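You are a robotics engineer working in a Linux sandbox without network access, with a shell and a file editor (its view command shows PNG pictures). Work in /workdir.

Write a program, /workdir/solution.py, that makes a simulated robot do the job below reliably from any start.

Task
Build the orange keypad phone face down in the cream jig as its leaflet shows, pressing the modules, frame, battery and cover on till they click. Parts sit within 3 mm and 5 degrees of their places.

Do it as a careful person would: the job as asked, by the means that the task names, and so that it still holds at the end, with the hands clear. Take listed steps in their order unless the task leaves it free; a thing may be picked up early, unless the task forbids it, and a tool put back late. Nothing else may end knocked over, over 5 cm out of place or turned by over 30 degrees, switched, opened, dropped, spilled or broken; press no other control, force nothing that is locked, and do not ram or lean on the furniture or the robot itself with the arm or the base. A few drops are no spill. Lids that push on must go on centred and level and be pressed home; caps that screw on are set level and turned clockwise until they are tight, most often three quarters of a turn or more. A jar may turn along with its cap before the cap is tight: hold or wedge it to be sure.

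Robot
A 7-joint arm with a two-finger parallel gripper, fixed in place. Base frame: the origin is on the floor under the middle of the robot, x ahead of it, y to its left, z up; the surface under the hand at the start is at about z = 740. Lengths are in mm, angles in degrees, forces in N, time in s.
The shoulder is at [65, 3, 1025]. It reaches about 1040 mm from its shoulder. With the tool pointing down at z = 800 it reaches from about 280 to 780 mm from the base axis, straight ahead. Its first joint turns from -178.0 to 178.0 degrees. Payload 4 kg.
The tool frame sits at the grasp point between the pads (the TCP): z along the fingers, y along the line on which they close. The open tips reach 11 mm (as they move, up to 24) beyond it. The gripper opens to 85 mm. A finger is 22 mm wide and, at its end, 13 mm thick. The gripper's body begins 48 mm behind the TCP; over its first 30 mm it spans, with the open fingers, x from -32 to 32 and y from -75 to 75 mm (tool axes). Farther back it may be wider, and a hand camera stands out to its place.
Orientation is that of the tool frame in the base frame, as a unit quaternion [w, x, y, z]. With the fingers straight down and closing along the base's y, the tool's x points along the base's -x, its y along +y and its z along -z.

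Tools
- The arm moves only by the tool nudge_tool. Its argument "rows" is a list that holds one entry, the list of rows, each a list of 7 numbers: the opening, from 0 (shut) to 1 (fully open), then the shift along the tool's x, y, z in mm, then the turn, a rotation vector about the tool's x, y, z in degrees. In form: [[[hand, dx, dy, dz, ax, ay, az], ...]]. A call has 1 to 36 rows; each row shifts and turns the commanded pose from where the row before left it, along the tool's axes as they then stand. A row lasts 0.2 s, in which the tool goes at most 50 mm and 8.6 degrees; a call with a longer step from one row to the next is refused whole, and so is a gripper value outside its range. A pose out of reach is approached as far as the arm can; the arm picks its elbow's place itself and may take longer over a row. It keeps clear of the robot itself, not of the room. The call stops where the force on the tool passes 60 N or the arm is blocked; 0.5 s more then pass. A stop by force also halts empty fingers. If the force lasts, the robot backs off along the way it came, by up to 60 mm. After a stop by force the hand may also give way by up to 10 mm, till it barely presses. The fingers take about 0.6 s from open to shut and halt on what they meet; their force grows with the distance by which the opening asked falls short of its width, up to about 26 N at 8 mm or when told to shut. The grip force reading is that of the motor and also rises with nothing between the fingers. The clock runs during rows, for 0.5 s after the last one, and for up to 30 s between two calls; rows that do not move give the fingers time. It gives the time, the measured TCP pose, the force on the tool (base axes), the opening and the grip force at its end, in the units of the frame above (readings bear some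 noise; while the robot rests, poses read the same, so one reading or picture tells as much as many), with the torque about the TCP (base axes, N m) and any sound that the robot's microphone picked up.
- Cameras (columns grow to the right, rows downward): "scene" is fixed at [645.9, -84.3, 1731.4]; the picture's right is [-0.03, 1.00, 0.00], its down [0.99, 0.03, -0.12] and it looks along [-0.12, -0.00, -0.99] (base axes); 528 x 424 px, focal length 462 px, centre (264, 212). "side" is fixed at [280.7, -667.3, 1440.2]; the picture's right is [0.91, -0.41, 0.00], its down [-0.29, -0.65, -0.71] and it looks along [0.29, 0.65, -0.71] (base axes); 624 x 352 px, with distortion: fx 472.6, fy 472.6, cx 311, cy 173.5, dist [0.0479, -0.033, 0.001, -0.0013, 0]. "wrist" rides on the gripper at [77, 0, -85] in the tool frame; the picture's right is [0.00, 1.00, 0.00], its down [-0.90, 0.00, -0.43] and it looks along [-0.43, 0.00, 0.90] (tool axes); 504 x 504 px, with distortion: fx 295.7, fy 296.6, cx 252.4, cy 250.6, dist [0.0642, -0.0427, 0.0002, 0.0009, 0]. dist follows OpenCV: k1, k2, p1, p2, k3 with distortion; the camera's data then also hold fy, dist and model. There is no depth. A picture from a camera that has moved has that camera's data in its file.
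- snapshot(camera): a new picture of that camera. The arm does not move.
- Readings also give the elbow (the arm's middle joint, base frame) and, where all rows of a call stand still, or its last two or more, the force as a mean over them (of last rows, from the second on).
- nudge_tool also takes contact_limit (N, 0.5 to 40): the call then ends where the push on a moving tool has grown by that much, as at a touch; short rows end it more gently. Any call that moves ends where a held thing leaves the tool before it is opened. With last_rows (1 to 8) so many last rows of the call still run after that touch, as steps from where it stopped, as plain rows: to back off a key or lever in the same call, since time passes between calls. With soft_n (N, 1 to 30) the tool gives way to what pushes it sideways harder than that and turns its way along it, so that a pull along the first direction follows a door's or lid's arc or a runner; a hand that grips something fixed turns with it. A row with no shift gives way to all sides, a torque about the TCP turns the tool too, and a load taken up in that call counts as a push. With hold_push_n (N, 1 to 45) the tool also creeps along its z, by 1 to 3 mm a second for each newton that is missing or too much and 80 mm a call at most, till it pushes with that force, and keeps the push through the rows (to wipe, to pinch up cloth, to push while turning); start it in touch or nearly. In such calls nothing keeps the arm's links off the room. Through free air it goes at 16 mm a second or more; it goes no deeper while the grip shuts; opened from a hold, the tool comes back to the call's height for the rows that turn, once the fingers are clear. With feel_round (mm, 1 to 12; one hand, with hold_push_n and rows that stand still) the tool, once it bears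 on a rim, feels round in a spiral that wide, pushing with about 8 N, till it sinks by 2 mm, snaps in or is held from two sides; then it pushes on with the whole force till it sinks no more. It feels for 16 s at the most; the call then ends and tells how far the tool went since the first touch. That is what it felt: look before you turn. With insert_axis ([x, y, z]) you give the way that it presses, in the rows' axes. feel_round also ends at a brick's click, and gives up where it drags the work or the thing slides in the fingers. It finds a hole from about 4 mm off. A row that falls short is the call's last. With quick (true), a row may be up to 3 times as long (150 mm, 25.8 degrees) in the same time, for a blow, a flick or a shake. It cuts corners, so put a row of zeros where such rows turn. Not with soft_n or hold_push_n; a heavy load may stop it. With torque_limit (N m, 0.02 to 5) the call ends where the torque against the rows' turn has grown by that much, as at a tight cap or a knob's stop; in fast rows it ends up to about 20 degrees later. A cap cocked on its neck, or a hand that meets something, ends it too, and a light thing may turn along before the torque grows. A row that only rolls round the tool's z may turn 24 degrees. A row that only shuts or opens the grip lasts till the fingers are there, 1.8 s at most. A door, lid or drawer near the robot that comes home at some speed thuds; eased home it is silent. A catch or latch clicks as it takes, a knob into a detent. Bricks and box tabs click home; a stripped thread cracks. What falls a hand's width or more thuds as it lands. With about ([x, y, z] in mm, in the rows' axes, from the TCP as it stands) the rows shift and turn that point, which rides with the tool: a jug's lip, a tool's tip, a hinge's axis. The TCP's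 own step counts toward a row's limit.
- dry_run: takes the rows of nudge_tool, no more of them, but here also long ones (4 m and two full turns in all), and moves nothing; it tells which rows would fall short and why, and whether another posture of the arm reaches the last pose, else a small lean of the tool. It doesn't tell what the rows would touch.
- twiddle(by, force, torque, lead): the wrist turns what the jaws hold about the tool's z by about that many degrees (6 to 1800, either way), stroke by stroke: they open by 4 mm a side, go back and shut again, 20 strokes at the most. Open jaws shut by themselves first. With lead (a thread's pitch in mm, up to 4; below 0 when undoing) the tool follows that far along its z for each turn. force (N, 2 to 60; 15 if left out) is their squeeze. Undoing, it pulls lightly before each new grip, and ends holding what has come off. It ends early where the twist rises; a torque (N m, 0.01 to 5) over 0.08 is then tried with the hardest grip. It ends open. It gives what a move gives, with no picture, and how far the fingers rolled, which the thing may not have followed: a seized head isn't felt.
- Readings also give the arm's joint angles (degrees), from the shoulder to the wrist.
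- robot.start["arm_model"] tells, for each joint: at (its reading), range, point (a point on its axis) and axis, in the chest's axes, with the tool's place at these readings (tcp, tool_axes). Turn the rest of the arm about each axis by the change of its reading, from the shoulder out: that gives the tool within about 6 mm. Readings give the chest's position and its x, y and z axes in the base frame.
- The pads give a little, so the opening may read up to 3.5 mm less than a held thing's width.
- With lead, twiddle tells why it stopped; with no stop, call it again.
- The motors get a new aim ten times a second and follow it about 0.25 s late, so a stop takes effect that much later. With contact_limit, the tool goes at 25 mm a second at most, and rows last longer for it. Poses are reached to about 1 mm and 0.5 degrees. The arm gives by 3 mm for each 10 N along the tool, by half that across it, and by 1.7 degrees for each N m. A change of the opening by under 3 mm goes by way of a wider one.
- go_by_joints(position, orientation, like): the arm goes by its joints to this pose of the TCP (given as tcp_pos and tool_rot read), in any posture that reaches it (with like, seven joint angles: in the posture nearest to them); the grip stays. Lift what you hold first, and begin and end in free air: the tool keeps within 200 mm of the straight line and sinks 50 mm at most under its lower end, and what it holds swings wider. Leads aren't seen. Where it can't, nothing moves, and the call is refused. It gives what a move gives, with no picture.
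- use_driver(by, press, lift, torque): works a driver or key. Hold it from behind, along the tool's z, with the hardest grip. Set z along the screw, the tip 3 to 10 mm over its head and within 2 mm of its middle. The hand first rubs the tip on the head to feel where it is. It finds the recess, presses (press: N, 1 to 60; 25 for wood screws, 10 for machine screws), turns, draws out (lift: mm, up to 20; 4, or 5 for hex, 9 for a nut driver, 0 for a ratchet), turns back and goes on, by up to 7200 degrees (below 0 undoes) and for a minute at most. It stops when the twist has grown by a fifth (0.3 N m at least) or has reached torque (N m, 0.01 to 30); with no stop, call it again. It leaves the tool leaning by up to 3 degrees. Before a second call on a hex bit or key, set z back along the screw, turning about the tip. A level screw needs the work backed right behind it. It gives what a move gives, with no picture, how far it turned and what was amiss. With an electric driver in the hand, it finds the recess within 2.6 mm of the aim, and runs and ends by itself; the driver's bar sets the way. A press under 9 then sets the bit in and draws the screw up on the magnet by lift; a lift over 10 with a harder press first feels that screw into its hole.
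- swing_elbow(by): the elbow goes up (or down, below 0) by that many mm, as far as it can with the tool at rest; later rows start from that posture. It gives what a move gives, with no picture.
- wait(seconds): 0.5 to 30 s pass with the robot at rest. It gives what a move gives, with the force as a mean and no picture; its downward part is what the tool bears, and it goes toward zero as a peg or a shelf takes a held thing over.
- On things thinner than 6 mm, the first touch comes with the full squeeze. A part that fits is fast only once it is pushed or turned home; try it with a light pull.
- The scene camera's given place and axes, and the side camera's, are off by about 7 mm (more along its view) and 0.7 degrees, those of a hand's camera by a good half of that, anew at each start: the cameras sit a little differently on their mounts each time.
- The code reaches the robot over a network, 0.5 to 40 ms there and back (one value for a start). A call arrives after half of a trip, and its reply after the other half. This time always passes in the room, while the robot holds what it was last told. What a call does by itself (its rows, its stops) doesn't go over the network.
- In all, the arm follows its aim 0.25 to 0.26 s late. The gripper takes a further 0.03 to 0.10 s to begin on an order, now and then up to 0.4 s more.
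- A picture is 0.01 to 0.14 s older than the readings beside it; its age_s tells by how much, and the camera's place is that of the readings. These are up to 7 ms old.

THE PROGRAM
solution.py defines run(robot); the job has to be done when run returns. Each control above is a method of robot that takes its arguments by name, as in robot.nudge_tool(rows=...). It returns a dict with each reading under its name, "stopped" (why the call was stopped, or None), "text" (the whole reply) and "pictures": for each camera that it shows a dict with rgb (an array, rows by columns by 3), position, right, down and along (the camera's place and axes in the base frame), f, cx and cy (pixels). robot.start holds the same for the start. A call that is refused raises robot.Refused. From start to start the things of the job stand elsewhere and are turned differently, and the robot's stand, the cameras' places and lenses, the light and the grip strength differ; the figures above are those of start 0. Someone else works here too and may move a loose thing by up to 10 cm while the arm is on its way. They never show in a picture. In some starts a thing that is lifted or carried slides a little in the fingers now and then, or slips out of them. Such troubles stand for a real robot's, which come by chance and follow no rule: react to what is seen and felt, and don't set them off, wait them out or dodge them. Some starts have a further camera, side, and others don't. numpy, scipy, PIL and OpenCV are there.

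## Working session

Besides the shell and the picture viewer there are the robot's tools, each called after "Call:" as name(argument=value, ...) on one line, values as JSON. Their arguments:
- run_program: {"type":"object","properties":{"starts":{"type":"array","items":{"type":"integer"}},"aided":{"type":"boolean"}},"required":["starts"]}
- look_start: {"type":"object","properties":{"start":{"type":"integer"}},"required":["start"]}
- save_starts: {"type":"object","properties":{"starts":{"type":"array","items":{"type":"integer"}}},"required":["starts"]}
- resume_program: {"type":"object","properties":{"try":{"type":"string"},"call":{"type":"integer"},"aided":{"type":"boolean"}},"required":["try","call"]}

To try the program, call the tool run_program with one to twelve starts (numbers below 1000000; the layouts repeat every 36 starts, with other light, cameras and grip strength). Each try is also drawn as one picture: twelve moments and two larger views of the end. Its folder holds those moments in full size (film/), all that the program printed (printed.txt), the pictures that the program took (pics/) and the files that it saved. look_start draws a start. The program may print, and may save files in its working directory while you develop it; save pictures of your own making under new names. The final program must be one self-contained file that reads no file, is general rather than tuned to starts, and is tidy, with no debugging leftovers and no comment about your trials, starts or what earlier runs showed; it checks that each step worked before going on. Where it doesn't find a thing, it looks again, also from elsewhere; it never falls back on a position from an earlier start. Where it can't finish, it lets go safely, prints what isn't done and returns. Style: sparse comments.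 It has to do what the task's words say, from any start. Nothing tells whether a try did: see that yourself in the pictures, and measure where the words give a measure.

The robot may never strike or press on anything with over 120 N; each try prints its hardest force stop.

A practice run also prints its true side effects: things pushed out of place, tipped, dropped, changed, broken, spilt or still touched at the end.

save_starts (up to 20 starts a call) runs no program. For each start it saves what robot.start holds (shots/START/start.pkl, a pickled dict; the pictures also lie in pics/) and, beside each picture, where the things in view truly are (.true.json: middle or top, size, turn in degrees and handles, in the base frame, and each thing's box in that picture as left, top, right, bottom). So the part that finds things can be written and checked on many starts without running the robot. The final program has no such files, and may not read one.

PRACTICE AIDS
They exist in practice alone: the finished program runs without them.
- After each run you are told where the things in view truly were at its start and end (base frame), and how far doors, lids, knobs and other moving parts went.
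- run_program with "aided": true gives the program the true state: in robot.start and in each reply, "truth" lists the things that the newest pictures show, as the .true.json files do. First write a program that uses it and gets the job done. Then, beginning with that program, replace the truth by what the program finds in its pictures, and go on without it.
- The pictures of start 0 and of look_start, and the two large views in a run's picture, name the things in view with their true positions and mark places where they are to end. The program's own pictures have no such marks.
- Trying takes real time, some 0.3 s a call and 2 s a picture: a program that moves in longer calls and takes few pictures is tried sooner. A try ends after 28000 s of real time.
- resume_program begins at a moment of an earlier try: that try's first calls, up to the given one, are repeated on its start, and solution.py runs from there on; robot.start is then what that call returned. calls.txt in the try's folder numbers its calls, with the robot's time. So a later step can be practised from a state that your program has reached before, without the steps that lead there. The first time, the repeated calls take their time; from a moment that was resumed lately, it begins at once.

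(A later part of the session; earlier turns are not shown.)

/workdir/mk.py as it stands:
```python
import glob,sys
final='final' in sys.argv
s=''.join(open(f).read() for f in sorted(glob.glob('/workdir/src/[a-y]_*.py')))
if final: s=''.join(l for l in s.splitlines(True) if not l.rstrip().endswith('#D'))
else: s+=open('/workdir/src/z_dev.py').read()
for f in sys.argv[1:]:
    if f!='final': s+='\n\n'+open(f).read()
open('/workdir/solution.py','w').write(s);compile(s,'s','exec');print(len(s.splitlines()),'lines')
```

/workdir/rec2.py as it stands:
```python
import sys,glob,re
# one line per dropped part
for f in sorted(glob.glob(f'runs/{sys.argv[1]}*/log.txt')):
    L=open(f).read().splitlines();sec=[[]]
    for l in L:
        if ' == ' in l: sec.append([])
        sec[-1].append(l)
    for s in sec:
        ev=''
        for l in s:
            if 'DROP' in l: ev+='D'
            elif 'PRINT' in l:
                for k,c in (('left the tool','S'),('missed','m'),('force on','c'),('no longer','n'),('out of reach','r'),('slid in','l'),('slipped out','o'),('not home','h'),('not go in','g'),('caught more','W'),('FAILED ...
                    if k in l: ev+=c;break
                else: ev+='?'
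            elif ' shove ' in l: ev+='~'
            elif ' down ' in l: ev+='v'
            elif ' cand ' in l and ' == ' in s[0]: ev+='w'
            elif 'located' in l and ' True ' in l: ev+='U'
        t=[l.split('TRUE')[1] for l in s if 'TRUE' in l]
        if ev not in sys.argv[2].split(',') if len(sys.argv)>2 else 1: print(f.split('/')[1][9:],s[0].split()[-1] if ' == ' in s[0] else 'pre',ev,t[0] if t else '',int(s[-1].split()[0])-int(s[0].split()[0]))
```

```bash
cd /workdir; python rec2.py 036 ''; for s in 7 33 1 12; do echo -- $s; awk '/== board/,/== speaker/' runs/036_start$s/log.txt | grep -E "TRUE|grip \(|shove|PRINT|shut|DROP" | grep -v -E "True cost|shut 50.[3-9]" | cut -c11-100 | head -36; done
```

```text
1 board DvDvDDvDv  [546.0, 180.0, 754.0] -87.0 0 [752.0, 755.0] 315
12 pre v  [653.0, 239.0, 759.0] -87.0 0 [752.0, 766.0] 58
12 board DvDSvDvDmvDv  [526.0, 75.0, 744.0] -88.0 6 [740.0, 749.0] 386
33 pre v  [677.0, 287.0, 756.0] -80.0 2 [747.0, 766.0] 58
33 housing S  [531.0, 215.0, 758.0] -82.0 3 [752.0, 765.0] 106
33 board DvDmvDvDvDv  [544.0, 128.0, 748.0] -82.0 14 [740.0, 756.0] 373
7 pre v  [761.0, 206.0, 756.0] -85.0 2 [747.0, 766.0] 57
7 keypad h  [633.0, -15.0, 751.0] -90.0 0 [748.0, 754.0] 69
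7 board DmvDvDvDmmmmom~vDmv  [626.0, 61.0, 747.0] -86.0 2 [744.0, 750.0] 555
-- 7
  DROP board 8 0.2
  TRUE [626.0, 61.0, 747.0] -86.0 2 [744.0, 750.0]
  grip (0, 0.0, 26.6, 1.2, 28.4, 0.0, 0.0) False cost 17.0 bite 1.2
  shut 25.5 [ 0.11 -0.08  0.62] [ 0.67 -0.02 -2.39]
PRINT the grip on the board missed
  TRUE [626.0, 62.0, 747.0] -86.0 11 [740.0, 753.0]
  grip (0, 0.0, 26.6, 1.2, 28.4, 0.0, 0.0) False cost 21.5 bite 1.4
  shut 27.9 [ 0.07 -0.2   1.61] [ 0.35  0.03 -0.36]
  TRUE [610.0, 107.0, 754.0] -88.0 0 [752.0, 755.0]
  shut 50.1 [0.19 0.11 0.04] [-0.54  0.02  0.16]
  DROP board 7 0.0
  TRUE [618.0, 91.0, 754.0] -88.0 0 [752.0, 755.0]
  grip (0, 0.0, 54.0, -1.2, 50.6, 4.0, 0.0) False cost 8.1 bite 3.0
  shut 50.1 [-0.14  0.05 -0.03] [0.72 0.2  0.36]
  TRUE [611.0, 106.0, 754.0] -88.0 0 [752.0, 755.0]
  DROP board 7 0.0
  TRUE [618.0, 88.0, 754.0] -88.0 0 [752.0, 755.0]
  grip (0, 0.0, 54.0, -1.2, 50.6, 4.0, 0.0) False cost 8.1 bite 3.0
  TRUE [611.0, 106.0, 754.0] -88.0 0 [752.0, 755.0]
  DROP board 8 0.0
  TRUE [629.0, 61.0, 748.0] -83.0 3 [745.0, 751.0]
  grip (0, 5.5, 26.6, 0.2, 39.5, 0.0, 3.0) False cost 14.0 bite 1.4
  shut 36.6 [-0.01 -0.22  0.74] [ 0.59  0.01 -2.16]
PRINT the grip on the board missed
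  TRUE [629.0, 62.0, 748.0] -83.0 3 [745.0, 751.0]
  grip (0, 5.5, 26.6, 0.2, 39.5, 0.0, 3.0) False cost 20.0 bite 1.4
  shut 36.9 [ 0.1  -0.34  0.73] [ 0.54  0.25 -1.61]
PRINT the grip on the board missed
  TRUE [629.0, 62.0, 748.0] -83.0 3 [745.0, 751.0]
  grip (0, 5.5, 26.6, 0.2, 39.5, 0.0, 3.0) False cost 29.4 bite 1.0
  shut 36.8 [ 0.19 -0.42  0.58] [-1.5   0.31 -1.71]
PRINT the grip on the board missed
  TRUE [629.0, 62.0, 748.0] -83.0 3 [745.0, 751.0]
  grip (0, 5.5, 26.6, 0.2, 39.5, 0.0, 3.0) False cost 33.6 bite 1.2
  shut 36.9 [ 0.2  -0.67  0.98] [ 0.12  0.08 -1.94]
PRINT the grip on the board missed
-- 33
  DROP board 8 0.0
  TRUE [544.0, 128.0, 748.0] -82.0 14 [740.0, 756.0]
  grip (0, -5.5, 26.6, 0.2, 39.5, 0.0, -3.0) False cost 14.0 bite 1.4
  shut 39.2 [-0.22 -0.38  1.64] [ 0.52 -1.43  0.54]
  TRUE [538.0, 170.0, 754.0] -82.0 0 [752.0, 755.0]
  DROP board 7 0.0
  TRUE [540.0, 152.0, 754.0] -78.0 0 [752.0, 755.0]
  grip (0, 0.0, -54.0, -1.2, 50.6, -4.0, 0.0) False cost 8.1 bite 3.0
  shut 41.4 [-0.65  2.3   4.8 ] [ 0.99 -0.98 -3.27]
PRINT the grip on the board missed
  TRUE [541.0, 151.0, 754.0] -77.0 15 [744.0, 763.0]
  grip (0, 0.0, 0.0, -1.2, 50.6, -1.0, 0.0) False cost 9.9 bite 1.6
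  TRUE [537.0, 168.0, 754.0] -82.0 0 [752.0, 755.0]
  shut 51.1 [0.11 0.01 0.17] [ 0.03 -0.16 -0.14]
  DROP board 7 0.0
  TRUE [540.0, 149.0, 753.0] -82.0 15 [744.0, 762.0]
  grip (0, 0.0, 0.0, -1.2, 50.6, 0.0, 0.0) False cost 12.6 bite 1.2
  shut 51.0 [-0.36 -2.56  0.47] [-1.22  1.34  2.1 ]
  TRUE [537.0, 168.0, 754.0] -82.0 0 [752.0, 755.0]
  DROP board 8 0.0
  TRUE [545.0, 124.0, 746.0] -81.0 10 [740.0, 752.0]
  grip (0, 0.0, 26.6, 1.2, 28.4, 0.0, 0.0) False cost 15.5 bite 1.4
  shut 27.8 [ 0.29 -0.46  1.46] [0.02 0.55 0.26]
  TRUE [537.0, 168.0, 754.0] -82.0 0 [752.0, 755.0]
  DROP board 7 0.0
  TRUE [547.0, 134.0, 750.0] -98.0 12 [740.0, 760.0]
  grip (0, 0.0, 0.0, -1.2, 50.6, 3.0, 0.0) False cost 5.9 bite 2.6
  shut 51.0 [-0.05  0.15  0.24] [-1.37  1.02  0.27]
  TRUE [536.0, 168.0, 754.0] -82.0 0 [752.0, 755.0]
-- 1
  DROP board 6 0.0
  TRUE [546.0, 180.0, 754.0] -87.0 0 [752.0, 755.0]
  grip (0, 0.0, 54.0, -1.2, 50.6, 4.0, 0.0) False cost 8.1 bite 3.0
  TRUE [544.0, 186.0, 754.0] -85.0 0 [752.0, 755.0]
  shut 50.2 [-0.01  0.08  0.19] [ 0.67 -0.27 -0.24]
  DROP board 6 0.0
  TRUE [545.0, 179.0, 754.0] -86.0 0 [752.0, 755.0]
  grip (0, 0.0, -54.0, -1.2, 50.6, 8.0, 0.0) False cost 9.7 bite 2.8
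  TRUE [545.0, 188.0, 754.0] -87.0 0 [752.0, 755.0]
  DROP board 6 0.0
  TRUE [545.0, 186.0, 754.0] -87.0 0 [752.0, 755.0]
  DROP board 6 0.3
  TRUE [545.0, 181.0, 754.0] -86.0 0 [752.0, 755.0]
  grip (0, 0.0, 20.0, -1.2, 50.6, 4.0, 0.0) False cost 6.4 bite 3.0
  TRUE [543.0, 187.0, 754.0] -86.0 0 [752.0, 755.0]
  DROP board 6 0.2
  TRUE [544.0, 180.0, 754.0] -86.0 0 [752.0, 755.0]
  grip (0, 0.0, -54.0, -1.2, 50.6, 8.0, 0.0) False cost 9.7 bite 2.8
  TRUE [546.0, 187.0, 754.0] -86.0 0 [752.0, 755.0]
-- 12
  DROP board 9 0.0
  TRUE [526.0, 75.0, 744.0] -88.0 6 [740.0, 749.0]
  grip (0, 0.0, 26.6, 1.2, 28.4, 0.0, 0.0) False cost 17.0 bite 1.2
  shut 28.0 [-0.26  0.24  1.89] [ 0.02  1.07 -0.14]
  TRUE [498.0, 138.0, 754.0] -89.0 0 [752.0, 755.0]
  DROP board 8 0.1
  TRUE [517.0, 92.0, 746.0] -89.0 10 [740.0, 752.0]
  grip (0, 0.0, 26.6, 1.2, 28.4, 0.0, 0.0) False cost 17.0 bite 1.2
  shut 28.1 [ 0.01 -0.01  1.96] [-0.44  0.75 -0.02]
PRINT the arm stopped: stopped in row 16: the held thing left the tool; the commanded pose
  TRUE [504.0, 128.0, 754.0] -88.0 0 [752.0, 755.0]
  grip (0, 0.0, 54.0, -1.2, 50.6, 4.0, 0.0) False cost 8.1 bite 3.0
  TRUE [498.0, 140.0, 754.0] -89.0 0 [752.0, 755.0]
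  DROP board 8 0.0
  TRUE [519.0, 92.0, 746.0] -89.0 9 [740.0, 752.0]
  grip (0, 0.0, 26.6, 1.2, 28.4, 0.0, 0.0) False cost 17.0 bite 1.2
  shut 28.0 [-0.31 -0.13  1.51] [-1.29  0.62 -0.34]
  TRUE [498.0, 140.0, 754.0] -89.0 0 [752.0, 755.0]
  DROP board 8 0.1
  TRUE [510.0, 97.0, 748.0] -87.0 14 [740.0, 755.0]
  grip (0, 0.0, 26.6, 1.2, 28.4, 0.0, 0.0) False cost 17.0 bite 1.2
  shut 25.7 [ 0.11 -0.61  1.86] [-0.78 -2.69 -2.09]
PRINT the grip on the board missed
  TRUE [510.0, 98.0, 748.0] -85.0 15 [740.0, 756.0]
  grip (0, 0.0, 26.6, 1.2, 28.4, 0.0, 0.0) False cost 21.5 bite 1.4
  shut 27.9 [ 0.28 -0.3   1.25] [-0.98  0.24 -0.32]
  TRUE [498.0, 138.0, 754.0] -90.0 0 [752.0, 755.0]
  shut 50.1 [0.1  0.07 0.86] [ 0.5  -0.27 -0.14]
  DROP board 8 0.1
  TRUE [518.0, 85.0, 745.0] -90.0 7 [740.0, 750.0]
  grip (0, 0.0, 26.6, 1.2, 28.4, 0.0, 0.0) False cost 17.0 bite 1.2
  shut 27.9 [-0.28 -0.33  1.69] [-0.02  0.44 -0.32]
  TRUE [498.0, 137.0, 754.0] -89.0 0 [752.0, 755.0]
```

```bash
cd /workdir && awk '/== keypad/,/== display/' runs/036_start7/log.txt | cut -c1-150; python mk.py
```

```text
 111 p023 == keypad
 117 p025   stereo (585.99 -159.52 752.43 | 0.1 0.4 -87.53) 0.96 (585.89 -159.62 752.10 | 0.0 0.0 -87.52) 0.97
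 117 p025   measured keypad 0 (585.89 -159.62 752.10 | 0.0 0.0 -87.52) 0.97 0.9 0 False
 117 p025   located keypad False (585.89 -159.62 752.10 | 0.0 0.0 -87.52)
 117 p025   grip (0, 0.0, 0.0, 2.3, 40.0, 0.0, 0.0) True cost 0.0 bite 3.6
 120 p026   before (-0.31 0.15 0.00 | 0.0 0.0 -0.00) 0.98
 124 p026   shut 40.0 [-0.16 -0.1   0.13] [0.13 0.34 0.51]
 129 p027   hold (-0.42 -0.40 -0.00 | 0.0 -0.0 -0.22) 0.98 40.0
 129 p027   hold free (-0.00 0.10 0.13 | -0.1 -0.0 -0.00) 0.96
 140 p027   hover (0.38 -0.31 4.30 | -0.1 -0.2 -0.16)
 141 p027   push3 (0.38 -0.16 2.60 | 0.0 -0.2 -0.16) [-0.29 -0.09  2.48]
 142 p027   push6 (0.38 -0.01 2.30 | 0.1 -0.2 -0.16) [-1.1  -0.53  5.26] 0
 150 p028   inspect (0.08 -0.22 0.00 | 0.0 0.0 -0.32) 0.98 0.84
 150 p028   base housing (-0.74 0.12 0.00 | 0.0 0.0 0.25) 0.95
 153 p028   press 4 0.6 [-0.96 -0.05  3.61] 0
 160 p029   inspect (0.36 0.01 0.00 | 0.0 0.0 -0.13) 1.0 0.84
 160 p029   base housing (0.15 -0.07 0.00 | 0.0 0.0 -0.17) 0.98
 160 p029 PRINT the keypad is not home yet
 166 p031   stereo (633.31 -15.27 748.56 | -0.0 0.2 -90.15) 0.96 (632.63 -15.31 745.10 | 0.0 0.0 -90.30) 0.4
 166 p031   measured keypad 0 (633.31 -15.27 748.56 | -0.0 0.2 -90.15) 0.96 0.86 0 False
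 166 p031   located keypad False (633.31 -15.27 748.56 | -0.0 0.2 -90.15)
 166 p031   TRUE [633.0, -15.0, 751.0] -90.0 0 [748.0, 754.0]
 169 p032   inspect (0.31 0.27 0.00 | 0.0 0.0 0.06) 1.0 0.84
 169 p032   base housing (-0.02 0.20 0.00 | 0.0 0.0 0.01) 0.96
 173 p032   press 4 0.0 [-1.   -0.15  4.04] 0
 180 p033   inspect (0.09 -0.09 0.00 | 0.0 0.0 0.05) 0.99 0.83
 180 p033   base housing (-0.22 -0.16 0.00 | 0.0 0.0 0.02) 0.99
 180 p033 == display
1568 lines
```

Call:
run_program(starts=[72,78,115,80,121,86,123,98,89,112,70,110], aided=true)

```text
start 72: the program ran to its end; ended at 1143 s after 714 calls; force stops 0; side effects: none; picture: runs/037_start72/film.png
truly, at the start (base frame, mm): front housing middle [508.0, 110.0, 757.0], turned -82.0 degrees; rubber keypad middle [484.0, -231.0, 755.0], turned -91.0 degrees; display module middle [478.0, -310.0, 754.0], turned -98.0 degrees; earpiece middle [619.0, -225.0, 754.0], turned -89.0 degrees; main board middle [521.0, 21.0, 754.0], turned -84.0 degrees; round loudspeaker middle [558.0, -236.0, 755.0], turned -94.0 degrees; camera block middle [645.0, -282.0, 756.0], turned -88.0 degrees; torch lamp middle [642.0, -334.0, 756.0], turned -94.0 degrees; buzzer motor middle [669.0, -229.0, 755.0], turned -99.0 degrees; middle frame middle [592.0, -94.0, 757.0], turned -38.0 degrees; block battery middle [563.0, -316.0, 757.0], turned -90.0 degrees; battery cover middle [679.0, 43.0, 754.0], turned -82.0 degrees; module board middle [576.0, -277.0, 746.0], turned -94.0 degrees; shell board middle [594.0, 77.0, 746.0], turned -82.0 degrees
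truly, at the end (base frame, mm): front housing middle [565.0, -115.0, 753.0], turned -90.0 degrees; rubber keypad middle [533.0, -116.0, 751.0], turned -90.0 degrees; display module middle [587.0, -116.0, 752.0], turned -90.0 degrees; earpiece middle [619.0, -115.0, 752.0], turned -90.0 degrees; main board middle [565.0, -116.0, 756.0], turned -90.0 degrees; round loudspeaker middle [591.0, -116.0, 759.0], turned -92.0 degrees; camera block middle [615.0, -105.0, 760.0], turned -91.0 degrees; torch lamp middle [615.0, -126.0, 760.0], turned -90.0 degrees; buzzer motor middle [512.0, -115.0, 759.0], turned -89.0 degrees; middle frame middle [565.0, -115.0, 760.0], turned -91.0 degrees; block battery middle [547.0, -116.0, 763.0], turned -91.0 degrees; battery cover middle [565.0, -115.0, 767.0], turned -91.0 degrees; module board middle [576.0, -277.0, 746.0], turned -94.0 degrees; shell board middle [594.0, 77.0, 746.0], turned -82.0 degrees; keypad phone leaflet middle [912.0, -124.0, 873.0], turned -97.0 degrees; push button middle [505.0, 255.0, 757.0], turned -90.0 degrees
the buzzer is not home yet
the arm stopped: stopped in row 12: the held thing left the tool; the commanded pose is now the measured one
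the grip on the cover missed
The phone is built.

start 78: the program ran to its end; ended at 1073 s after 653 calls; force stops 0; side effects: none; picture: runs/037_start78/film.png
truly, at the start (base frame, mm): front housing middle [497.0, 233.0, 757.0], turned -90.0 degrees; rubber keypad middle [413.0, -155.0, 755.0], turned -88.0 degrees; display module middle [412.0, -235.0, 754.0], turned -95.0 degrees; earpiece middle [548.0, -142.0, 754.0], turned -86.0 degrees; main board middle [498.0, 143.0, 754.0], turned -92.0 degrees; round loudspeaker middle [488.0, -156.0, 755.0], turned -91.0 degrees; camera block middle [578.0, -197.0, 756.0], turned -85.0 degrees; torch lamp middle [577.0, -249.0, 756.0], turned -91.0 degrees; buzzer motor middle [598.0, -143.0, 755.0], turned -96.0 degrees; middle frame middle [421.0, 13.0, 754.0], turned 55.0 degrees; block battery middle [497.0, -236.0, 757.0], turned -87.0 degrees; battery cover middle [658.0, 144.0, 754.0], turned -90.0 degrees; module board middle [508.0, -197.0, 746.0], turned -91.0 degrees
truly, at the end (base frame, mm): front housing middle [515.0, -15.0, 753.0], turned -90.0 degrees; rubber keypad middle [483.0, -15.0, 751.0], turned -90.0 degrees; display module middle [537.0, -15.0, 752.0], turned -90.0 degrees; main board middle [515.0, -15.0, 756.0], turned -90.0 degrees; round loudspeaker middle [541.0, -15.0, 759.0], turned -90.0 degrees; camera block middle [565.0, -4.0, 760.0], turned -90.0 degrees; torch lamp middle [565.0, -25.0, 760.0], turned -90.0 degrees; middle frame middle [515.0, -15.0, 760.0], turned -90.0 degrees; block battery middle [497.0, -15.0, 763.0], turned -90.0 degrees; battery cover middle [515.0, -15.0, 767.0], turned -90.0 degrees; module board middle [508.0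, -197.0, 746.0], turned -91.0 degrees; shell board middle [578.0, 189.0, 746.0], turned -90.0 degrees; push button middle [455.0, 355.0, 757.0], turned -90.0 degrees; keypad phone leaflet middle [868.0, 2.0, 873.0], turned -84.0 degrees; power bank sleeve middle [635.0, 345.0, 781.0], turned -87.0 degrees; port bung middle [421.0, 389.0, 757.0], turned -87.0 degrees
The phone is built.

start 115: the program ran to its end; ended at 2106 s after 1238 calls; force stops 0; side effects: none; picture: runs/037_start115/film.png
truly, at the start (base frame, mm): front housing middle [603.0, 194.0, 757.0], turned -85.0 degrees; rubber keypad middle [586.0, -160.0, 755.0], turned -87.0 degrees; display module middle [585.0, -240.0, 754.0], turned -94.0 degrees; earpiece middle [721.0, -145.0, 754.0], turned -85.0 degrees; main board middle [610.0, 105.0, 754.0], turned -87.0 degrees; round loudspeaker middle [661.0, -160.0, 755.0], turned -90.0 degrees; camera block middle [751.0, -201.0, 756.0], turned -84.0 degrees; torch lamp middle [750.0, -253.0, 756.0], turned -90.0 degrees; buzzer motor middle [771.0, -146.0, 755.0], turned -95.0 degrees; middle frame middle [776.0, 252.0, 754.0], turned -80.0 degrees; block battery middle [670.0, -240.0, 757.0], turned -86.0 degrees; battery cover middle [770.0, 117.0, 754.0], turned -85.0 degrees; module board middle [681.0, -200.0, 746.0], turned -90.0 degrees
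truly, at the end (base frame, mm): front housing middle [665.0, -15.0, 753.0], turned -90.0 degrees; rubber keypad middle [633.0, -16.0, 751.0], turned -90.0 degrees; display module middle [687.0, -16.0, 752.0], turned -90.0 degrees; earpiece middle [719.0, -16.0, 752.0], turned -90.0 degrees; main board middle [522.0, -149.0, 746.0], turned -83.0 degrees; round loudspeaker middle [548.0, -145.0, 753.0], turned -84.0 degrees; camera block middle [569.0, -132.0, 758.0], turned -83.0 degrees; torch lamp middle [607.0, 195.0, 759.0], turned 4.0 degrees; buzzer motor middle [470.0, -155.0, 740.0], turned -83.0 degrees; middle frame middle [765.0, 206.0, 755.0], turned -86.0 degrees; block battery middle [670.0, -240.0, 757.0], turned -86.0 degrees; battery cover middle [770.0, 117.0, 754.0], turned -85.0 degrees; module board middle [681.0, -200.0, 746.0], turned -90.0 degrees; shell board middle [687.0, 156.0, 746.0], turned -85.0 degrees
the arm stopped: stopped in row 13: the held thing left the tool; the commanded pose is now the measured one
the board slipped out
the arm stopped: stopped in row 1: the held thing left the tool; the commanded pose is now the measured one
the lamp slipped out
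the lamp is no longer where it was
the grip on the lamp missed
the lamp is no longer where it was
the lamp is no longer where it was
Stopped: the lamp could not be fitted. Not fitted: lamp, frame, battery, cover.

start 80: the program ran to its end; ended at 1185 s after 743 calls; force stops 0; side effects: none; picture: runs/037_start80/film.png
truly, at the start (base frame, mm): front housing middle [582.0, 256.0, 757.0], turned -99.0 degrees; rubber keypad middle [595.0, -87.0, 755.0], turned -98.0 degrees; display module middle [580.0, -166.0, 754.0], turned -105.0 degrees; earpiece middle [731.0, -98.0, 754.0], turned -96.0 degrees; main board middle [568.0, 167.0, 754.0], turned -101.0 degrees; round loudspeaker middle [669.0, -101.0, 755.0], turned -101.0 degrees; camera block middle [750.0, -157.0, 756.0], turned -95.0 degrees; torch lamp middle [740.0, -208.0, 756.0], turned -101.0 degrees; buzzer motor middle [780.0, -107.0, 755.0], turned -106.0 degrees; middle frame middle [524.0, 117.0, 755.0], turned 104.0 degrees; block battery middle [664.0, -181.0, 757.0], turned -97.0 degrees; battery cover middle [726.0, 142.0, 754.0], turned -99.0 degrees; push button middle [555.0, 405.0, 757.0], turned -90.0 degrees; port bung middle [521.0, 439.0, 757.0], turned -87.0 degrees; shell board middle [654.0, 199.0, 746.0], turned -99.0 degrees; charge display middle [589.0, 443.0, 757.0], turned -94.0 degrees
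truly, at the end (base frame, mm): front housing middle [615.0, 34.0, 753.0], turned -90.0 degrees; rubber keypad middle [582.0, 34.0, 751.0], turned -90.0 degrees; display module middle [637.0, 34.0, 752.0], turned -90.0 degrees; main board middle [614.0, 34.0, 756.0], turned -90.0 degrees; round loudspeaker middle [641.0, 34.0, 759.0], turned -91.0 degrees; camera block middle [664.0, 45.0, 760.0], turned -90.0 degrees; torch lamp middle [664.0, 24.0, 760.0], turned -90.0 degrees; middle frame middle [615.0, 34.0, 760.0], turned -90.0 degrees; block battery middle [597.0, 34.0, 763.0], turned -90.0 degrees; battery cover middle [615.0, 34.0, 767.0], turned -90.0 degrees; shell board middle [654.0, 199.0, 746.0], turned -99.0 degrees; module board middle [681.0, -144.0, 746.0], turned -101.0 degrees; push button middle [555.0, 405.0, 757.0], turned -90.0 degrees; power bank sleeve middle [735.0, 395.0, 781.0], turned -87.0 degrees; keypad phone leaflet middle [1000.0, 12.0, 873.0], turned -89.0 degrees; port bung middle [521.0, 439.0, 757.0], turned -87.0 degrees
The phone is built.

start 121: the program ran to its end; ended at 1194 s after 735 calls; force stops 0; side effects: none; picture: runs/037_start121/film.png
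truly, at the start (base frame, mm): front housing middle [571.0, 243.0, 757.0], turned -92.0 degrees; rubber keypad middle [551.0, -105.0, 755.0], turned -75.0 degrees; display module middle [568.0, -183.0, 754.0], turned -82.0 degrees; earpiece middle [680.0, -62.0, 754.0], turned -73.0 degrees; main board middle [568.0, 153.0, 754.0], turned -94.0 degrees; round loudspeaker middle [624.0, -89.0, 755.0], turned -78.0 degrees; camera block middle [721.0, -109.0, 756.0], turned -72.0 degrees; torch lamp middle [732.0, -160.0, 756.0], turned -78.0 degrees; buzzer motor middle [728.0, -51.0, 755.0], turned -83.0 degrees; middle frame middle [766.0, 225.0, 757.0], turned 76.0 degrees; block battery middle [651.0, -165.0, 757.0], turned -74.0 degrees; battery cover middle [727.0, 147.0, 754.0], turned -92.0 degrees; port bung middle [521.0, 439.0, 757.0], turned -87.0 degrees; push button middle [555.0, 405.0, 757.0], turned -90.0 degrees; fittings board middle [555.0, 465.0, 746.0], turned -90.0 degrees; circuit board middle [555.0, 507.0, 758.0], turned -88.0 degrees
truly, at the end (base frame, mm): front housing middle [615.0, 35.0, 753.0], turned -90.0 degrees; rubber keypad middle [584.0, 35.0, 751.0], turned -90.0 degrees; display module middle [637.0, 34.0, 752.0], turned -90.0 degrees; earpiece middle [670.0, 34.0, 752.0], turned -90.0 degrees; main board middle [615.0, 35.0, 756.0], turned -90.0 degrees; round loudspeaker middle [642.0, 35.0, 759.0], turned -91.0 degrees; camera block middle [665.0, 46.0, 760.0], turned -90.0 degrees; torch lamp middle [665.0, 25.0, 760.0], turned -90.0 degrees; buzzer motor middle [562.0, 35.0, 759.0], turned -90.0 degrees; middle frame middle [615.0, 35.0, 760.0], turned -90.0 degrees; block battery middle [597.0, 35.0, 763.0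], turned -90.0 degrees; battery cover middle [615.0, 35.0, 767.0], turned -90.0 degrees; module board middle [652.0, -124.0, 746.0], turned -78.0 degrees; shell board middle [649.0, 195.0, 746.0], turned -92.0 degrees; push button middle [555.0, 405.0, 757.0], turned -90.0 degrees; power bank sleeve middle [735.0, 395.0, 781.0], turned -87.0 degrees
the arm stopped: stopped in row 16: the force on the tool changed by as much as was asked; the commanded pose now lies on the row's line, as far along as the tool got
The phone is built.

start 86: the program ran to its end; ended at 1056 s after 647 calls; force stops 0; side effects: none; picture: runs/037_start86/film.png
truly, at the start (base frame, mm): front housing middle [537.0, 120.0, 757.0], turned -91.0 degrees; rubber keypad middle [496.0, -277.0, 755.0], turned -88.0 degrees; display module middle [495.0, -357.0, 754.0], turned -95.0 degrees; earpiece middle [631.0, -263.0, 754.0], turned -86.0 degrees; main board middle [535.0, 30.0, 754.0], turned -93.0 degrees; round loudspeaker middle [571.0, -278.0, 755.0], turned -91.0 degrees; camera block middle [660.0, -319.0, 756.0], turned -85.0 degrees; torch lamp middle [660.0, -371.0, 756.0], turned -91.0 degrees; buzzer motor middle [681.0, -264.0, 755.0], turned -96.0 degrees; middle frame middle [469.0, -104.0, 753.0], turned -159.0 degrees; block battery middle [580.0, -358.0, 757.0], turned -87.0 degrees; battery cover middle [695.0, 27.0, 754.0], turned -91.0 degrees; module board middle [590.0, -318.0, 746.0], turned -91.0 degrees
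truly, at the end (base frame, mm): front housing middle [565.0, -115.0, 753.0], turned -90.0 degrees; rubber keypad middle [533.0, -116.0, 751.0], turned -90.0 degrees; display module middle [587.0, -115.0, 752.0], turned -90.0 degrees; earpiece middle [619.0, -115.0, 752.0], turned -90.0 degrees; main board middle [565.0, -115.0, 756.0], turned -90.0 degrees; round loudspeaker middle [591.0, -115.0, 759.0], turned -92.0 degrees; camera block middle [615.0, -104.0, 760.0], turned -89.0 degrees; torch lamp middle [615.0, -125.0, 760.0], turned -90.0 degrees; buzzer motor middle [512.0, -116.0, 759.0], turned -90.0 degrees; middle frame middle [565.0, -115.0, 760.0], turned -90.0 degrees; block battery middle [547.0, -116.0, 763.0], turned -90.0 degrees; battery cover middle [565.0, -115.0, 767.0], turned -90.0 degrees; shell board middle [616.0, 73.0, 746.0], turned -91.0 degrees; module board middle [590.0, -318.0, 746.0], turned -91.0 degrees; push button middle [505.0, 255.0, 757.0], turned -90.0 degrees; power bank sleeve middle [685.0, 246.0, 781.0], turned -87.0 degrees
The phone is built.

start 123: the program ran to its end; ended at 1222 s after 735 calls; force stops 0; side effects: none; picture: runs/037_start123/film.png
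truly, at the start (base frame, mm): front housing middle [576.0, 240.0, 757.0], turned -92.0 degrees; rubber keypad middle [595.0, -124.0, 755.0], turned -79.0 degrees; display module middle [606.0, -203.0, 754.0], turned -86.0 degrees; earpiece middle [726.0, -90.0, 754.0], turned -77.0 degrees; main board middle [572.0, 150.0, 754.0], turned -94.0 degrees; round loudspeaker middle [669.0, -113.0, 755.0], turned -82.0 degrees; camera block middle [764.0, -140.0, 756.0], turned -76.0 degrees; torch lamp middle [771.0, -192.0, 756.0], turned -82.0 degrees; buzzer motor middle [776.0, -83.0, 755.0], turned -87.0 degrees; middle frame middle [731.0, 285.0, 753.0], turned 91.0 degrees; block battery middle [690.0, -191.0, 757.0], turned -78.0 degrees; battery cover middle [732.0, 144.0, 754.0], turned -92.0 degrees; module board middle [695.0, -150.0, 746.0], turned -82.0 degrees; shell board middle [654.0, 192.0, 746.0], turned -92.0 degrees
truly, at the end (base frame, mm): front housing middle [615.0, 35.0, 753.0], turned -90.0 degrees; rubber keypad middle [583.0, 34.0, 751.0], turned -90.0 degrees; display module middle [637.0, 35.0, 752.0], turned -90.0 degrees; main board middle [615.0, 35.0, 756.0], turned -90.0 degrees; round loudspeaker middle [641.0, 35.0, 759.0], turned -91.0 degrees; camera block middle [665.0, 45.0, 760.0], turned -90.0 degrees; torch lamp middle [665.0, 24.0, 760.0], turned -90.0 degrees; middle frame middle [615.0, 35.0, 760.0], turned -90.0 degrees; block battery middle [597.0, 35.0, 763.0], turned -90.0 degrees; battery cover middle [615.0, 35.0, 767.0], turned -90.0 degrees; shell board middle [654.0, 192.0, 746.0], turned -92.0 degrees; module board middle [695.0, -150.0, 746.0], turned -82.0 degrees; push button middle [555.0, 405.0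, 757.0], turned -90.0 degrees; keypad phone leaflet middle [967.0, -8.0, 873.0], turned -89.0 degrees; power bank sleeve middle [735.0, 395.0, 781.0], turned -87.0 degrees; port bung middle [521.0, 439.0, 757.0], turned -87.0 degrees
the frame is out of reach this way
The phone is built.

start 98: the program ran to its end; ended at 1206 s after 721 calls; force stops 0; side effects: none; picture: runs/037_start98/film.png
truly, at the start (base frame, mm): front housing middle [615.0, 255.0, 757.0], turned -90.0 degrees; rubber keypad middle [557.0, -99.0, 755.0], turned -88.0 degrees; display module middle [556.0, -179.0, 754.0], turned -95.0 degrees; earpiece middle [693.0, -86.0, 754.0], turned -86.0 degrees; main board middle [617.0, 164.0, 754.0], turned -93.0 degrees; round loudspeaker middle [632.0, -100.0, 755.0], turned -91.0 degrees; camera block middle [722.0, -141.0, 756.0], turned -85.0 degrees; torch lamp middle [721.0, -193.0, 756.0], turned -91.0 degrees; buzzer motor middle [743.0, -86.0, 755.0], turned -96.0 degrees; middle frame middle [532.0, 116.0, 753.0], turned -83.0 degrees; block battery middle [641.0, -180.0, 757.0], turned -87.0 degrees; battery cover middle [775.0, 165.0, 754.0], turned -90.0 degrees; shell board middle [695.0, 210.0, 746.0], turned -90.0 degrees; push button middle [605.0, 405.0, 757.0], turned -90.0 degrees; port bung middle [571.0, 439.0, 757.0], turned -87.0 degrees
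truly, at the end (base frame, mm): front housing middle [665.0, 35.0, 753.0], turned -90.0 degrees; rubber keypad middle [632.0, 34.0, 751.0], turned -89.0 degrees; display module middle [687.0, 35.0, 752.0], turned -90.0 degrees; earpiece middle [719.0, 35.0, 752.0], turned -90.0 degrees; main board middle [664.0, 34.0, 756.0], turned -90.0 degrees; round loudspeaker middle [691.0, 34.0, 759.0], turned -92.0 degrees; camera block middle [715.0, 45.0, 760.0], turned -90.0 degrees; torch lamp middle [714.0, 24.0, 760.0], turned -91.0 degrees; buzzer motor middle [611.0, 34.0, 759.0], turned -90.0 degrees; middle frame middle [665.0, 35.0, 760.0], turned -90.0 degrees; block battery middle [647.0, 34.0, 763.0], turned -90.0 degrees; battery cover middle [665.0, 35.0, 767.0], turned -90.0 degrees; module board middle [652.0, -140.0, 746.0], turned -91.0 degrees; shell board middle [695.0, 210.0, 746.0], turned -90.0 degrees; keypad phone leaflet middle [1009.0, 55.0, 873.0], turned -94.0 degrees; push button middle [605.0, 405.0, 757.0], turned -90.0 degrees
The phone is built.

start 89: the program ran to its end; ended at 1083 s after 683 calls; force stops 0; side effects: none; picture: runs/037_start89/film.png
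truly, at the start (base frame, mm): front housing middle [565.0, 155.0, 757.0], turned -90.0 degrees; rubber keypad middle [538.0, -161.0, 755.0], turned -92.0 degrees; display module middle [531.0, -241.0, 754.0], turned -99.0 degrees; earpiece middle [674.0, -158.0, 754.0], turned -90.0 degrees; main board middle [565.0, 65.0, 754.0], turned -92.0 degrees; round loudspeaker middle [613.0, -167.0, 755.0], turned -95.0 degrees; camera block middle [699.0, -215.0, 756.0], turned -89.0 degrees; torch lamp middle [695.0, -267.0, 756.0], turned -95.0 degrees; buzzer motor middle [723.0, -162.0, 755.0], turned -100.0 degrees; middle frame middle [607.0, -6.0, 754.0], turned 70.0 degrees; block battery middle [616.0, -248.0, 757.0], turned -91.0 degrees; battery cover middle [725.0, 65.0, 754.0], turned -90.0 degrees; port bung middle [521.0, 339.0, 757.0], turned -87.0 degrees; push button middle [555.0, 305.0, 757.0], turned -90.0 degrees; charge display middle [589.0, 343.0, 757.0], turned -94.0 degrees; fittings board middle [555.0, 365.0, 746.0], turned -90.0 degrees
truly, at the end (base frame, mm): front housing middle [615.0, -65.0, 753.0], turned -90.0 degrees; rubber keypad middle [583.0, -65.0, 751.0], turned -90.0 degrees; display module middle [637.0, -65.0, 752.0], turned -90.0 degrees; earpiece middle [669.0, -65.0, 752.0], turned -90.0 degrees; main board middle [615.0, -65.0, 756.0], turned -90.0 degrees; round loudspeaker middle [641.0, -65.0, 759.0], turned -90.0 degrees; camera block middle [665.0, -54.0, 760.0], turned -90.0 degrees; torch lamp middle [665.0, -75.0, 760.0], turned -90.0 degrees; buzzer motor middle [562.0, -65.0, 759.0], turned -90.0 degrees; middle frame middle [615.0, -65.0, 760.0], turned -90.0 degrees; block battery middle [597.0,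 -65.0, 763.0], turned -90.0 degrees; battery cover middle [615.0, -65.0, 767.0], turned -90.0 degrees; module board middle [629.0, -209.0, 746.0], turned -95.0 degrees; shell board middle [645.0, 110.0, 746.0], turned -90.0 degrees; power bank sleeve middle [735.0, 295.0, 781.0], turned -87.0 degrees; keypad phone leaflet middle [989.0, 9.0, 873.0], turned -96.0 degrees
The phone is built.

start 112: the program ran to its end; ended at 1098 s after 676 calls; force stops 0; side effects: none; picture: runs/037_start112/film.png
truly, at the start (base frame, mm): front housing middle [496.0, 74.0, 757.0], turned -92.0 degrees; rubber keypad middle [470.0, -243.0, 755.0], turned -88.0 degrees; display module middle [468.0, -323.0, 754.0], turned -95.0 degrees; earpiece middle [606.0, -231.0, 754.0], turned -86.0 degrees; main board middle [493.0, -16.0, 754.0], turned -94.0 degrees; round loudspeaker middle [545.0, -245.0, 755.0], turned -91.0 degrees; camera block middle [634.0, -287.0, 756.0], turned -85.0 degrees; torch lamp middle [633.0, -339.0, 756.0], turned -91.0 degrees; buzzer motor middle [656.0, -232.0, 755.0], turned -96.0 degrees; middle frame middle [692.0, 61.0, 759.0], turned 50.0 degrees; block battery middle [553.0, -325.0, 757.0], turned -87.0 degrees; battery cover middle [653.0, -22.0, 754.0], turned -92.0 degrees; push button middle [505.0, 255.0, 757.0], turned -90.0 degrees; port bung middle [471.0, 289.0, 757.0], turned -87.0 degrees; shell board middle [575.0, 26.0, 746.0], turned -92.0 degrees; charge display middle [539.0, 293.0, 757.0], turned -94.0 degrees
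truly, at the end (base frame, mm): front housing middle [565.0, -115.0, 753.0], turned -90.0 degrees; rubber keypad middle [534.0, -115.0, 751.0], turned -90.0 degrees; display module middle [587.0, -115.0, 752.0], turned -90.0 degrees; earpiece middle [619.0, -115.0, 752.0], turned -90.0 degrees; main board middle [565.0, -115.0, 756.0], turned -90.0 degrees; round loudspeaker middle [592.0, -115.0, 759.0], turned -91.0 degrees; camera block middle [615.0, -104.0, 760.0], turned -90.0 degrees; torch lamp middle [615.0, -125.0, 760.0], turned -91.0 degrees; buzzer motor middle [512.0, -115.0, 759.0], turned -92.0 degrees; middle frame middle [565.0, -115.0, 760.0], turned -90.0 degrees; block battery middle [547.0, -115.0, 763.0], turned -90.0 degrees; battery cover middle [565.0, -115.0, 767.0], turned -90.0 degrees; shell board middle [575.0, 26.0, 746.0], turned -92.0 degrees; module board middle [564.0, -285.0, 746.0], turned -91.0 degrees; push button middle [505.0, 255.0, 757.0], turned -90.0 degrees; keypad phone leaflet middle [908.0, -175.0, 873.0], turned -91.0 degrees
The phone is built.

start 70: the program ran to its end; ended at 994 s after 590 calls; force stops 0; side effects: none; picture: runs/037_start70/film.png
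truly, at the start (base frame, mm): front housing middle [504.0, 206.0, 757.0], turned -85.0 degrees; rubber keypad middle [481.0, -162.0, 755.0], turned -80.0 degrees; display module middle [490.0, -242.0, 754.0], turned -87.0 degrees; earpiece middle [613.0, -131.0, 754.0], turned -78.0 degrees; main board middle [512.0, 116.0, 754.0], turned -87.0 degrees; round loudspeaker middle [555.0, -153.0, 755.0], turned -83.0 degrees; camera block middle [649.0, -182.0, 756.0], turned -77.0 degrees; torch lamp middle [656.0, -234.0, 756.0], turned -83.0 degrees; buzzer motor middle [663.0, -125.0, 755.0], turned -88.0 degrees; middle frame middle [462.0, -9.0, 754.0], turned 118.0 degrees; block battery middle [575.0, -232.0, 757.0], turned -79.0 degrees; battery cover middle [671.0, 131.0, 754.0], turned -85.0 degrees; port bung middle [471.0, 389.0, 757.0], turned -87.0 degrees; push button middle [505.0, 355.0, 757.0], turned -90.0 degrees; charge display middle [539.0, 393.0, 757.0], turned -94.0 degrees; fittings board middle [505.0, 415.0, 746.0], turned -90.0 degrees
truly, at the end (base frame, mm): front housing middle [565.0, -15.0, 753.0], turned -90.0 degrees; rubber keypad middle [533.0, -15.0, 751.0], turned -90.0 degrees; display module middle [587.0, -15.0, 752.0], turned -90.0 degrees; earpiece middle [619.0, -14.0, 752.0], turned -90.0 degrees; main board middle [564.0, -15.0, 756.0], turned -90.0 degrees; round loudspeaker middle [591.0, -15.0, 759.0], turned -90.0 degrees; camera block middle [614.0, -4.0, 760.0], turned -90.0 degrees; torch lamp middle [614.0, -25.0, 760.0], turned -90.0 degrees; buzzer motor middle [511.0, -15.0, 759.0], turned -90.0 degrees; middle frame middle [565.0, -15.0, 760.0], turned -90.0 degrees; block battery middle [547.0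, -15.0, 763.0], turned -90.0 degrees; battery cover middle [565.0, -15.0, 767.0], turned -90.0 degrees; module board middle [580.0, -191.0, 746.0], turned -83.0 degrees; shell board middle [587.0, 168.0, 746.0], turned -85.0 degrees; power bank sleeve middle [685.0, 345.0, 781.0], turned -87.0 degrees; port bung middle [471.0, 389.0, 757.0], turned -87.0 degrees
The phone is built.

start 110: the program ran to its end; ended at 3289 s after 1755 calls; force stops 2, the hardest at 72 N; side effects: none; picture: runs/037_start110/film.png
truly, at the start (base frame, mm): front housing middle [591.0, 239.0, 757.0], turned -91.0 degrees; rubber keypad middle [611.0, -90.0, 755.0], turned -81.0 degrees; display module middle [619.0, -170.0, 754.0], turned -88.0 degrees; earpiece middle [744.0, -62.0, 754.0], turned -79.0 degrees; main board middle [588.0, 149.0, 754.0], turned -93.0 degrees; round loudspeaker middle [686.0, -83.0, 755.0], turned -84.0 degrees; camera block middle [779.0, -113.0, 756.0], turned -78.0 degrees; torch lamp middle [784.0, -165.0, 756.0], turned -84.0 degrees; buzzer motor middle [794.0, -57.0, 755.0], turned -89.0 degrees; middle frame middle [759.0, 267.0, 757.0], turned -1.0 degrees; block battery middle [704.0, -161.0, 757.0], turned -80.0 degrees; battery cover middle [748.0, 145.0, 754.0], turned -91.0 degrees; module board middle [710.0, -120.0, 746.0], turned -84.0 degrees
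truly, at the end (base frame, mm): front housing middle [665.0, 34.0, 753.0], turned -90.0 degrees; rubber keypad middle [633.0, 34.0, 751.0], turned -90.0 degrees; display module middle [687.0, 34.0, 752.0], turned -90.0 degrees; earpiece middle [719.0, 34.0, 752.0], turned -91.0 degrees; main board middle [665.0, 34.0, 756.0], turned -89.0 degrees; round loudspeaker middle [691.0, 34.0, 759.0], turned -91.0 degrees; camera block middle [715.0, 45.0, 760.0], turned 0.0 degrees; torch lamp middle [715.0, 24.0, 760.0], turned -90.0 degrees; buzzer motor middle [612.0, 33.0, 759.0], turned -89.0 degrees; middle frame middle [665.0, 34.0, 760.0], turned -90.0 degrees; block battery middle [647.0, 34.0, 763.0], turned -90.0 degrees; battery cover middle [665.0, 34.0, 767.0], turned -90.0 degrees; shell board middle [669.0, 192.0, 746.0], turned -91.0 degrees; module board middle [710.0, -120.0, 746.0], turned -84.0 degrees; keypad phone leaflet middle [992.0, 115.0, 873.0], turned -84.0 degrees; push button middle [605.0, 405.0, 757.0], turned -90.0 degrees
the grip on the frame missed
the arm stopped: stopped in row 17: the held thing left the tool; the commanded pose is now the measured one
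the arm stopped: stopped in row 19: the held thing left the tool; the commanded pose is now the measured one
the camera is no longer where it was
the arm stopped: stopped in row 33: the force on the tool passed its limit at 72 N (the readings are from after the stop); the commanded pose is now the measured one
the camera is no longer where it was
the arm stopped: stopped in row 33: the force on the tool passed its limit at 71 N (the readings are from after the stop); the commanded pose is now the measured one
The phone is built.
```

```bash
cd /workdir; python rec2.py 037 ''; awk '/== board/,0' runs/037_start115/log.txt | grep -v -E "stereo|measured|hover|push3|base|hold free" | cut -c1-170 | head -90
```

```text
110 pre mv  79
110 housing S  59
110 buzzer v  83
110 camera SwwwwUnwwwwUvcUvwwwwUvUnwwwwUvwwwwUvcUv  1100
110 lamp v  70
112 pre v  66
115 pre v  65
115 housing S  64
115 board oSv  90
115 buzzer v  67
115 lamp vowvvvvvvvvvvvvvUvwwUnwUmwUnUn  637
121 pre cv  68
123 pre rvv  109
123 lamp v  60
70 pre v  57
72 pre v  59
72 buzzer h  55
72 cover Sm  81
78 pre v  59
80 pre v  60
80 buzzer v  97
86 pre v  57
89 pre v  60
98 pre UvUvv  121
98 frame v  63
 347 p044 == board
 353 p046   located board False (610.71 104.64 752.00 | 0.0 0.0 -87.30)
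 353 p046   grip (0, 0.0, 0.0, -1.2, 50.6, 0.0, 0.0) True cost 2.0 bite 2.2
 356 p047   before (-0.09 -0.01 0.00 | 0.0 0.0 -0.04) 0.81
 361 p047   shut 50.0 [0.02 0.13 1.66] [-0.29 -0.43 -0.34]
 363 p047 PRINT the board slipped out
 372 p049   located board False (610.30 103.98 752.00 | 0.0 0.0 -87.32)
 375 p050   tray moved (0.11 -0.42 0.00 | 0.0 0.0 -0.12) 0.97
 375 p050   grip (0, 0.0, -20.0, -1.2, 50.6, 4.0, 0.0) False cost 6.4 bite 3.0
 378 p051   before (-0.28 -0.01 0.00 | 0.0 0.0 -0.02) 0.8
 381 p051   shut 51.0 [ 0.08 -0.11  0.03] [-0.05 -0.08 -0.1 ]
 384 p051   weigh [ 0.1   0.08 -0.38]
 388 p051   down (-0.47 0.11 0.00 | 0.0 0.0 0.18) 51.0
 399 p053   located board False (610.16 105.15 752.00 | 0.0 0.0 -87.39)
 399 p053   grip (0, 0.0, 0.0, -1.2, 50.6, 0.0, 0.0) True cost 2.0 bite 2.2
 402 p054   before (-0.01 -0.21 0.00 | 0.0 0.0 -0.05) 0.79
 410 p054   shut 50.4 [-0.17 -0.03  0.03] [0.04 0.05 0.26]
 415 p055   hold (-0.18 0.18 0.00 | -0.0 -0.0 -0.12) 0.76 50.4
 420 p055   push6 (-0.29 0.58 -0.20 | -0.1 0.2 -0.08) [-1.69 -0.33  5.09] 0
 428 p056   inspect (-0.06 0.01 0.00 | 0.0 0.0 -0.01) 0.79 0.78
 430 p056   press 4 0.1 [-0.9   0.14  2.98] 0
 437 p057   inspect (-0.22 0.35 0.00 | 0.0 0.0 -0.03) 0.81 0.78
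 437 p057 == speaker
 443 p059   located speaker False (660.86 -160.12 752.00 | 0.0 0.0 -89.00)
 443 p059   grip (0, 0.0, 0.0, 2.2, 23.4, 0.0, 0.0) True cost 2.0 bite 2.2
 446 p060   before (-0.17 -0.22 0.00 | 0.0 0.0 -0.00) 0.76
 473 p060   shut 24.1 [0.11 0.21 0.  ] [ 0.35 -0.04 -0.25]
 478 p061   hold (-0.15 -0.18 0.00 | -0.0 -0.0 -0.00) 0.86 24.1
 482 p061     ! ['heard: snap'] None [692.7 -15.5 782.2] 24.1
 484 p061   push6 (0.36 0.35 -0.10 | -0.1 -0.2 -0.15) [-1.18 -0.35  5.54] 1
 492 p062   inspect (0.28 -0.30 0.00 | 0.0 0.0 -0.00) 1.0 0.93
 492 p062 == buzzer
 498 p064   located buzzer False (771.32 -146.07 752.00 | 0.0 0.0 -95.11)
 498 p064   grip (0, 0.0, 0.0, 0.7, 18.2, 4.0, 0.0) False cost 5.3 bite 3.6
 501 p065   before (-0.39 -0.20 0.00 | 0.0 0.0 0.00) 0.81
 506 p065   shut 17.9 [-0.24  0.09 -0.07] [ 0.27  0.26 -0.22]
 509 p065   weigh [0.01 0.17 0.  ]
 513 p065   down (0.35 0.41 -0.31 | -0.2 0.1 -0.05) 17.9
 524 p067   located buzzer False (586.53 -160.14 752.00 | 0.0 0.0 -95.14)
 524 p067   grip (0, 0.0, 0.0, 0.7, 18.2, 0.0, 0.0) True cost 0.0 bite 3.4
 527 p068   before (-0.26 -0.48 0.00 | 0.0 0.0 -0.00) 0.74
 531 p068   shut 18.0 [ 0.09 -0.13  0.07] [ 0.11  0.2  -0.18]
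 536 p069   hold (-0.15 0.25 0.00 | 0.0 0.0 0.00) 0.67 18.0
 541 p069   push6 (0.03 0.45 1.00 | 0.3 0.2 0.01) [-0.68  0.2   5.61] 0
 549 p070   inspect (0.36 -0.84 0.00 | 0.0 0.0 -0.02) 0.57 0.48
 551 p070     ! ['heard: snap'] None [611.6 -15.3 785.1] 0.0
 552 p070   press 4 0.3 [-0.62  0.17  3.95] 1
 559 p071   inspect (-0.04 -0.05 0.00 | 0.0 0.0 -0.87) 0.7 0.44
 559 p071 == camera
 565 p073   located camera False (750.69 -200.77 752.00 | 0.0 0.0 -84.30)
 565 p073   grip (0, 0.0, 2.0, 1.9, 11.7, 0.0, 0.0) True cost 3.9 bite 3.6
 568 p074   before (-0.38 -0.33 0.00 | 0.0 0.0 0.00) 0.97
 573 p074   shut 11.6 [-0.02  0.13 -0.28] [-0.52  0.15  0.08]
 578 p075   hold (-0.19 0.13 0.00 | -0.0 0.0 0.00) 0.6 11.6
 582 p075   push6 (0.02 0.41 0.20 | 0.1 -0.2 -0.17) [-1.32  0.1   5.21] 0
 590 p076   inspect (0.45 0.38 0.00 | 0.0 0.0 -2.00) 0.68 0.48
 592 p076     ! ['heard: snap'] None [715.3  -4.5 787.6] 0.0
 593 p076   press 4 -0.2 [-1.06  0.01  3.91] 1
 600 p077   inspect (-0.38 0.44 0.00 | 0.0 0.0 -5.61) 0.7 0.48
 600 p077 == lamp
 606 p079   located lamp False (750.37 -252.70 752.00 | 0.0 0.0 -89.14)
 606 p079   grip (-60, 0.0, 0.0, 0.6, 13.3, 4.0, 0.0) False cost 6.3 bite 5.8
 609 p080   before (-0.06 -0.13 0.00 | 0.0 0.0 -0.00) 0.96
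 613 p080   shut 14.0 [ 0.04 -0.05 -0.1 ] [ 0.15 -0.1   0.02]
 616 p080   weigh [ 0.3  -0.3   0.16]
 620 p080   down (-0.85 -0.12 0.10 | -0.2 -0.1 -0.25) 14.0
 631 p082   located lamp False (585.96 -159.28 752.00 | 0.0 0.0 -89.13)
 631 p082   grip (-55, 3.3, 2.3, 2.8, 13.3, 0.0, 0.0) True cost 0.0 bite 5.0
 634 p083   before (-0.07 0.04 0.00 | 0.0 0.0 -0.00) 0.93
 638 p083   shut 13.6 [-0.12 -0.08 -0.18] [ 0.27 -0.39 -0.23]
 643 p084   hold (0.85 0.62 0.00 | 0.0 0.0 -0.00) 0.96 13.6
 644 p084     ! ['heard: snap'] None [717.4 -27.7 788. ] 2.6
 649 p084   push6 (-0.27 0.25 5.00 | 0.1 0.1 0.18) [-1.09  0.54  5.44] 1
 651 p084 PRINT the lamp slipped out
 668 p089   cand lamp [(np.float64(0.55), '(714.66 -25.72 746.00 | 0.0 0.0 -89.13)'), (np.float64(0.44), '(589.62 26.47 746.00 | 0.0 0.0 -171.00)')]
 674 p091   located lamp False (715.21 -25.39 756.81 | 0.0 0.0 -89.13)
 677 p092   inspect (-0.18 -0.70 0.00 | 0.0 0.0 -0.00) 1.0 0.95
 680 p092   press 4 -0.3 [-0.98  0.09  4.14] 0
 681 p092   press 8 -0.5 [-1.48  0.18  7.15] 0
 682 p092   press 14 -0.7 [-3.4  -0.25 13.01] 0
 683 p092   press 22 -1.0 [-7.01 -0.09 20.77] 0
 684 p092   press 30 -1.2 [-10.37   0.13  28.45] 0
 691 p093   inspect (0.17 0.27 0.00 | 0.0 0.0 -0.00) 1.0 0.95
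 691 p093   grip (-55, 3.3, 2.3, 2.8, 13.3, 0.0, 0.0) False cost 4.0 bite 4.8
 694 p094   before (-0.52 -0.29 0.00 | 0.0 0.0 -0.00) 0.75
 699 p094   sound False [-0.9  0.  -0.6] 782.4
 702 p094   shut 13.9 [-0.12  0.07  0.07] [ 0.12 -0.19  0.47]
 705 p094   weigh [-0.08  0.14 -0.65]
 708 p094   down (-0.70 0.63 1.02 | -0.0 0.3 -0.01) 13.9
 719 p096   located lamp False (582.85 -159.10 755.34 | 0.0 0.0 -89.06)
```

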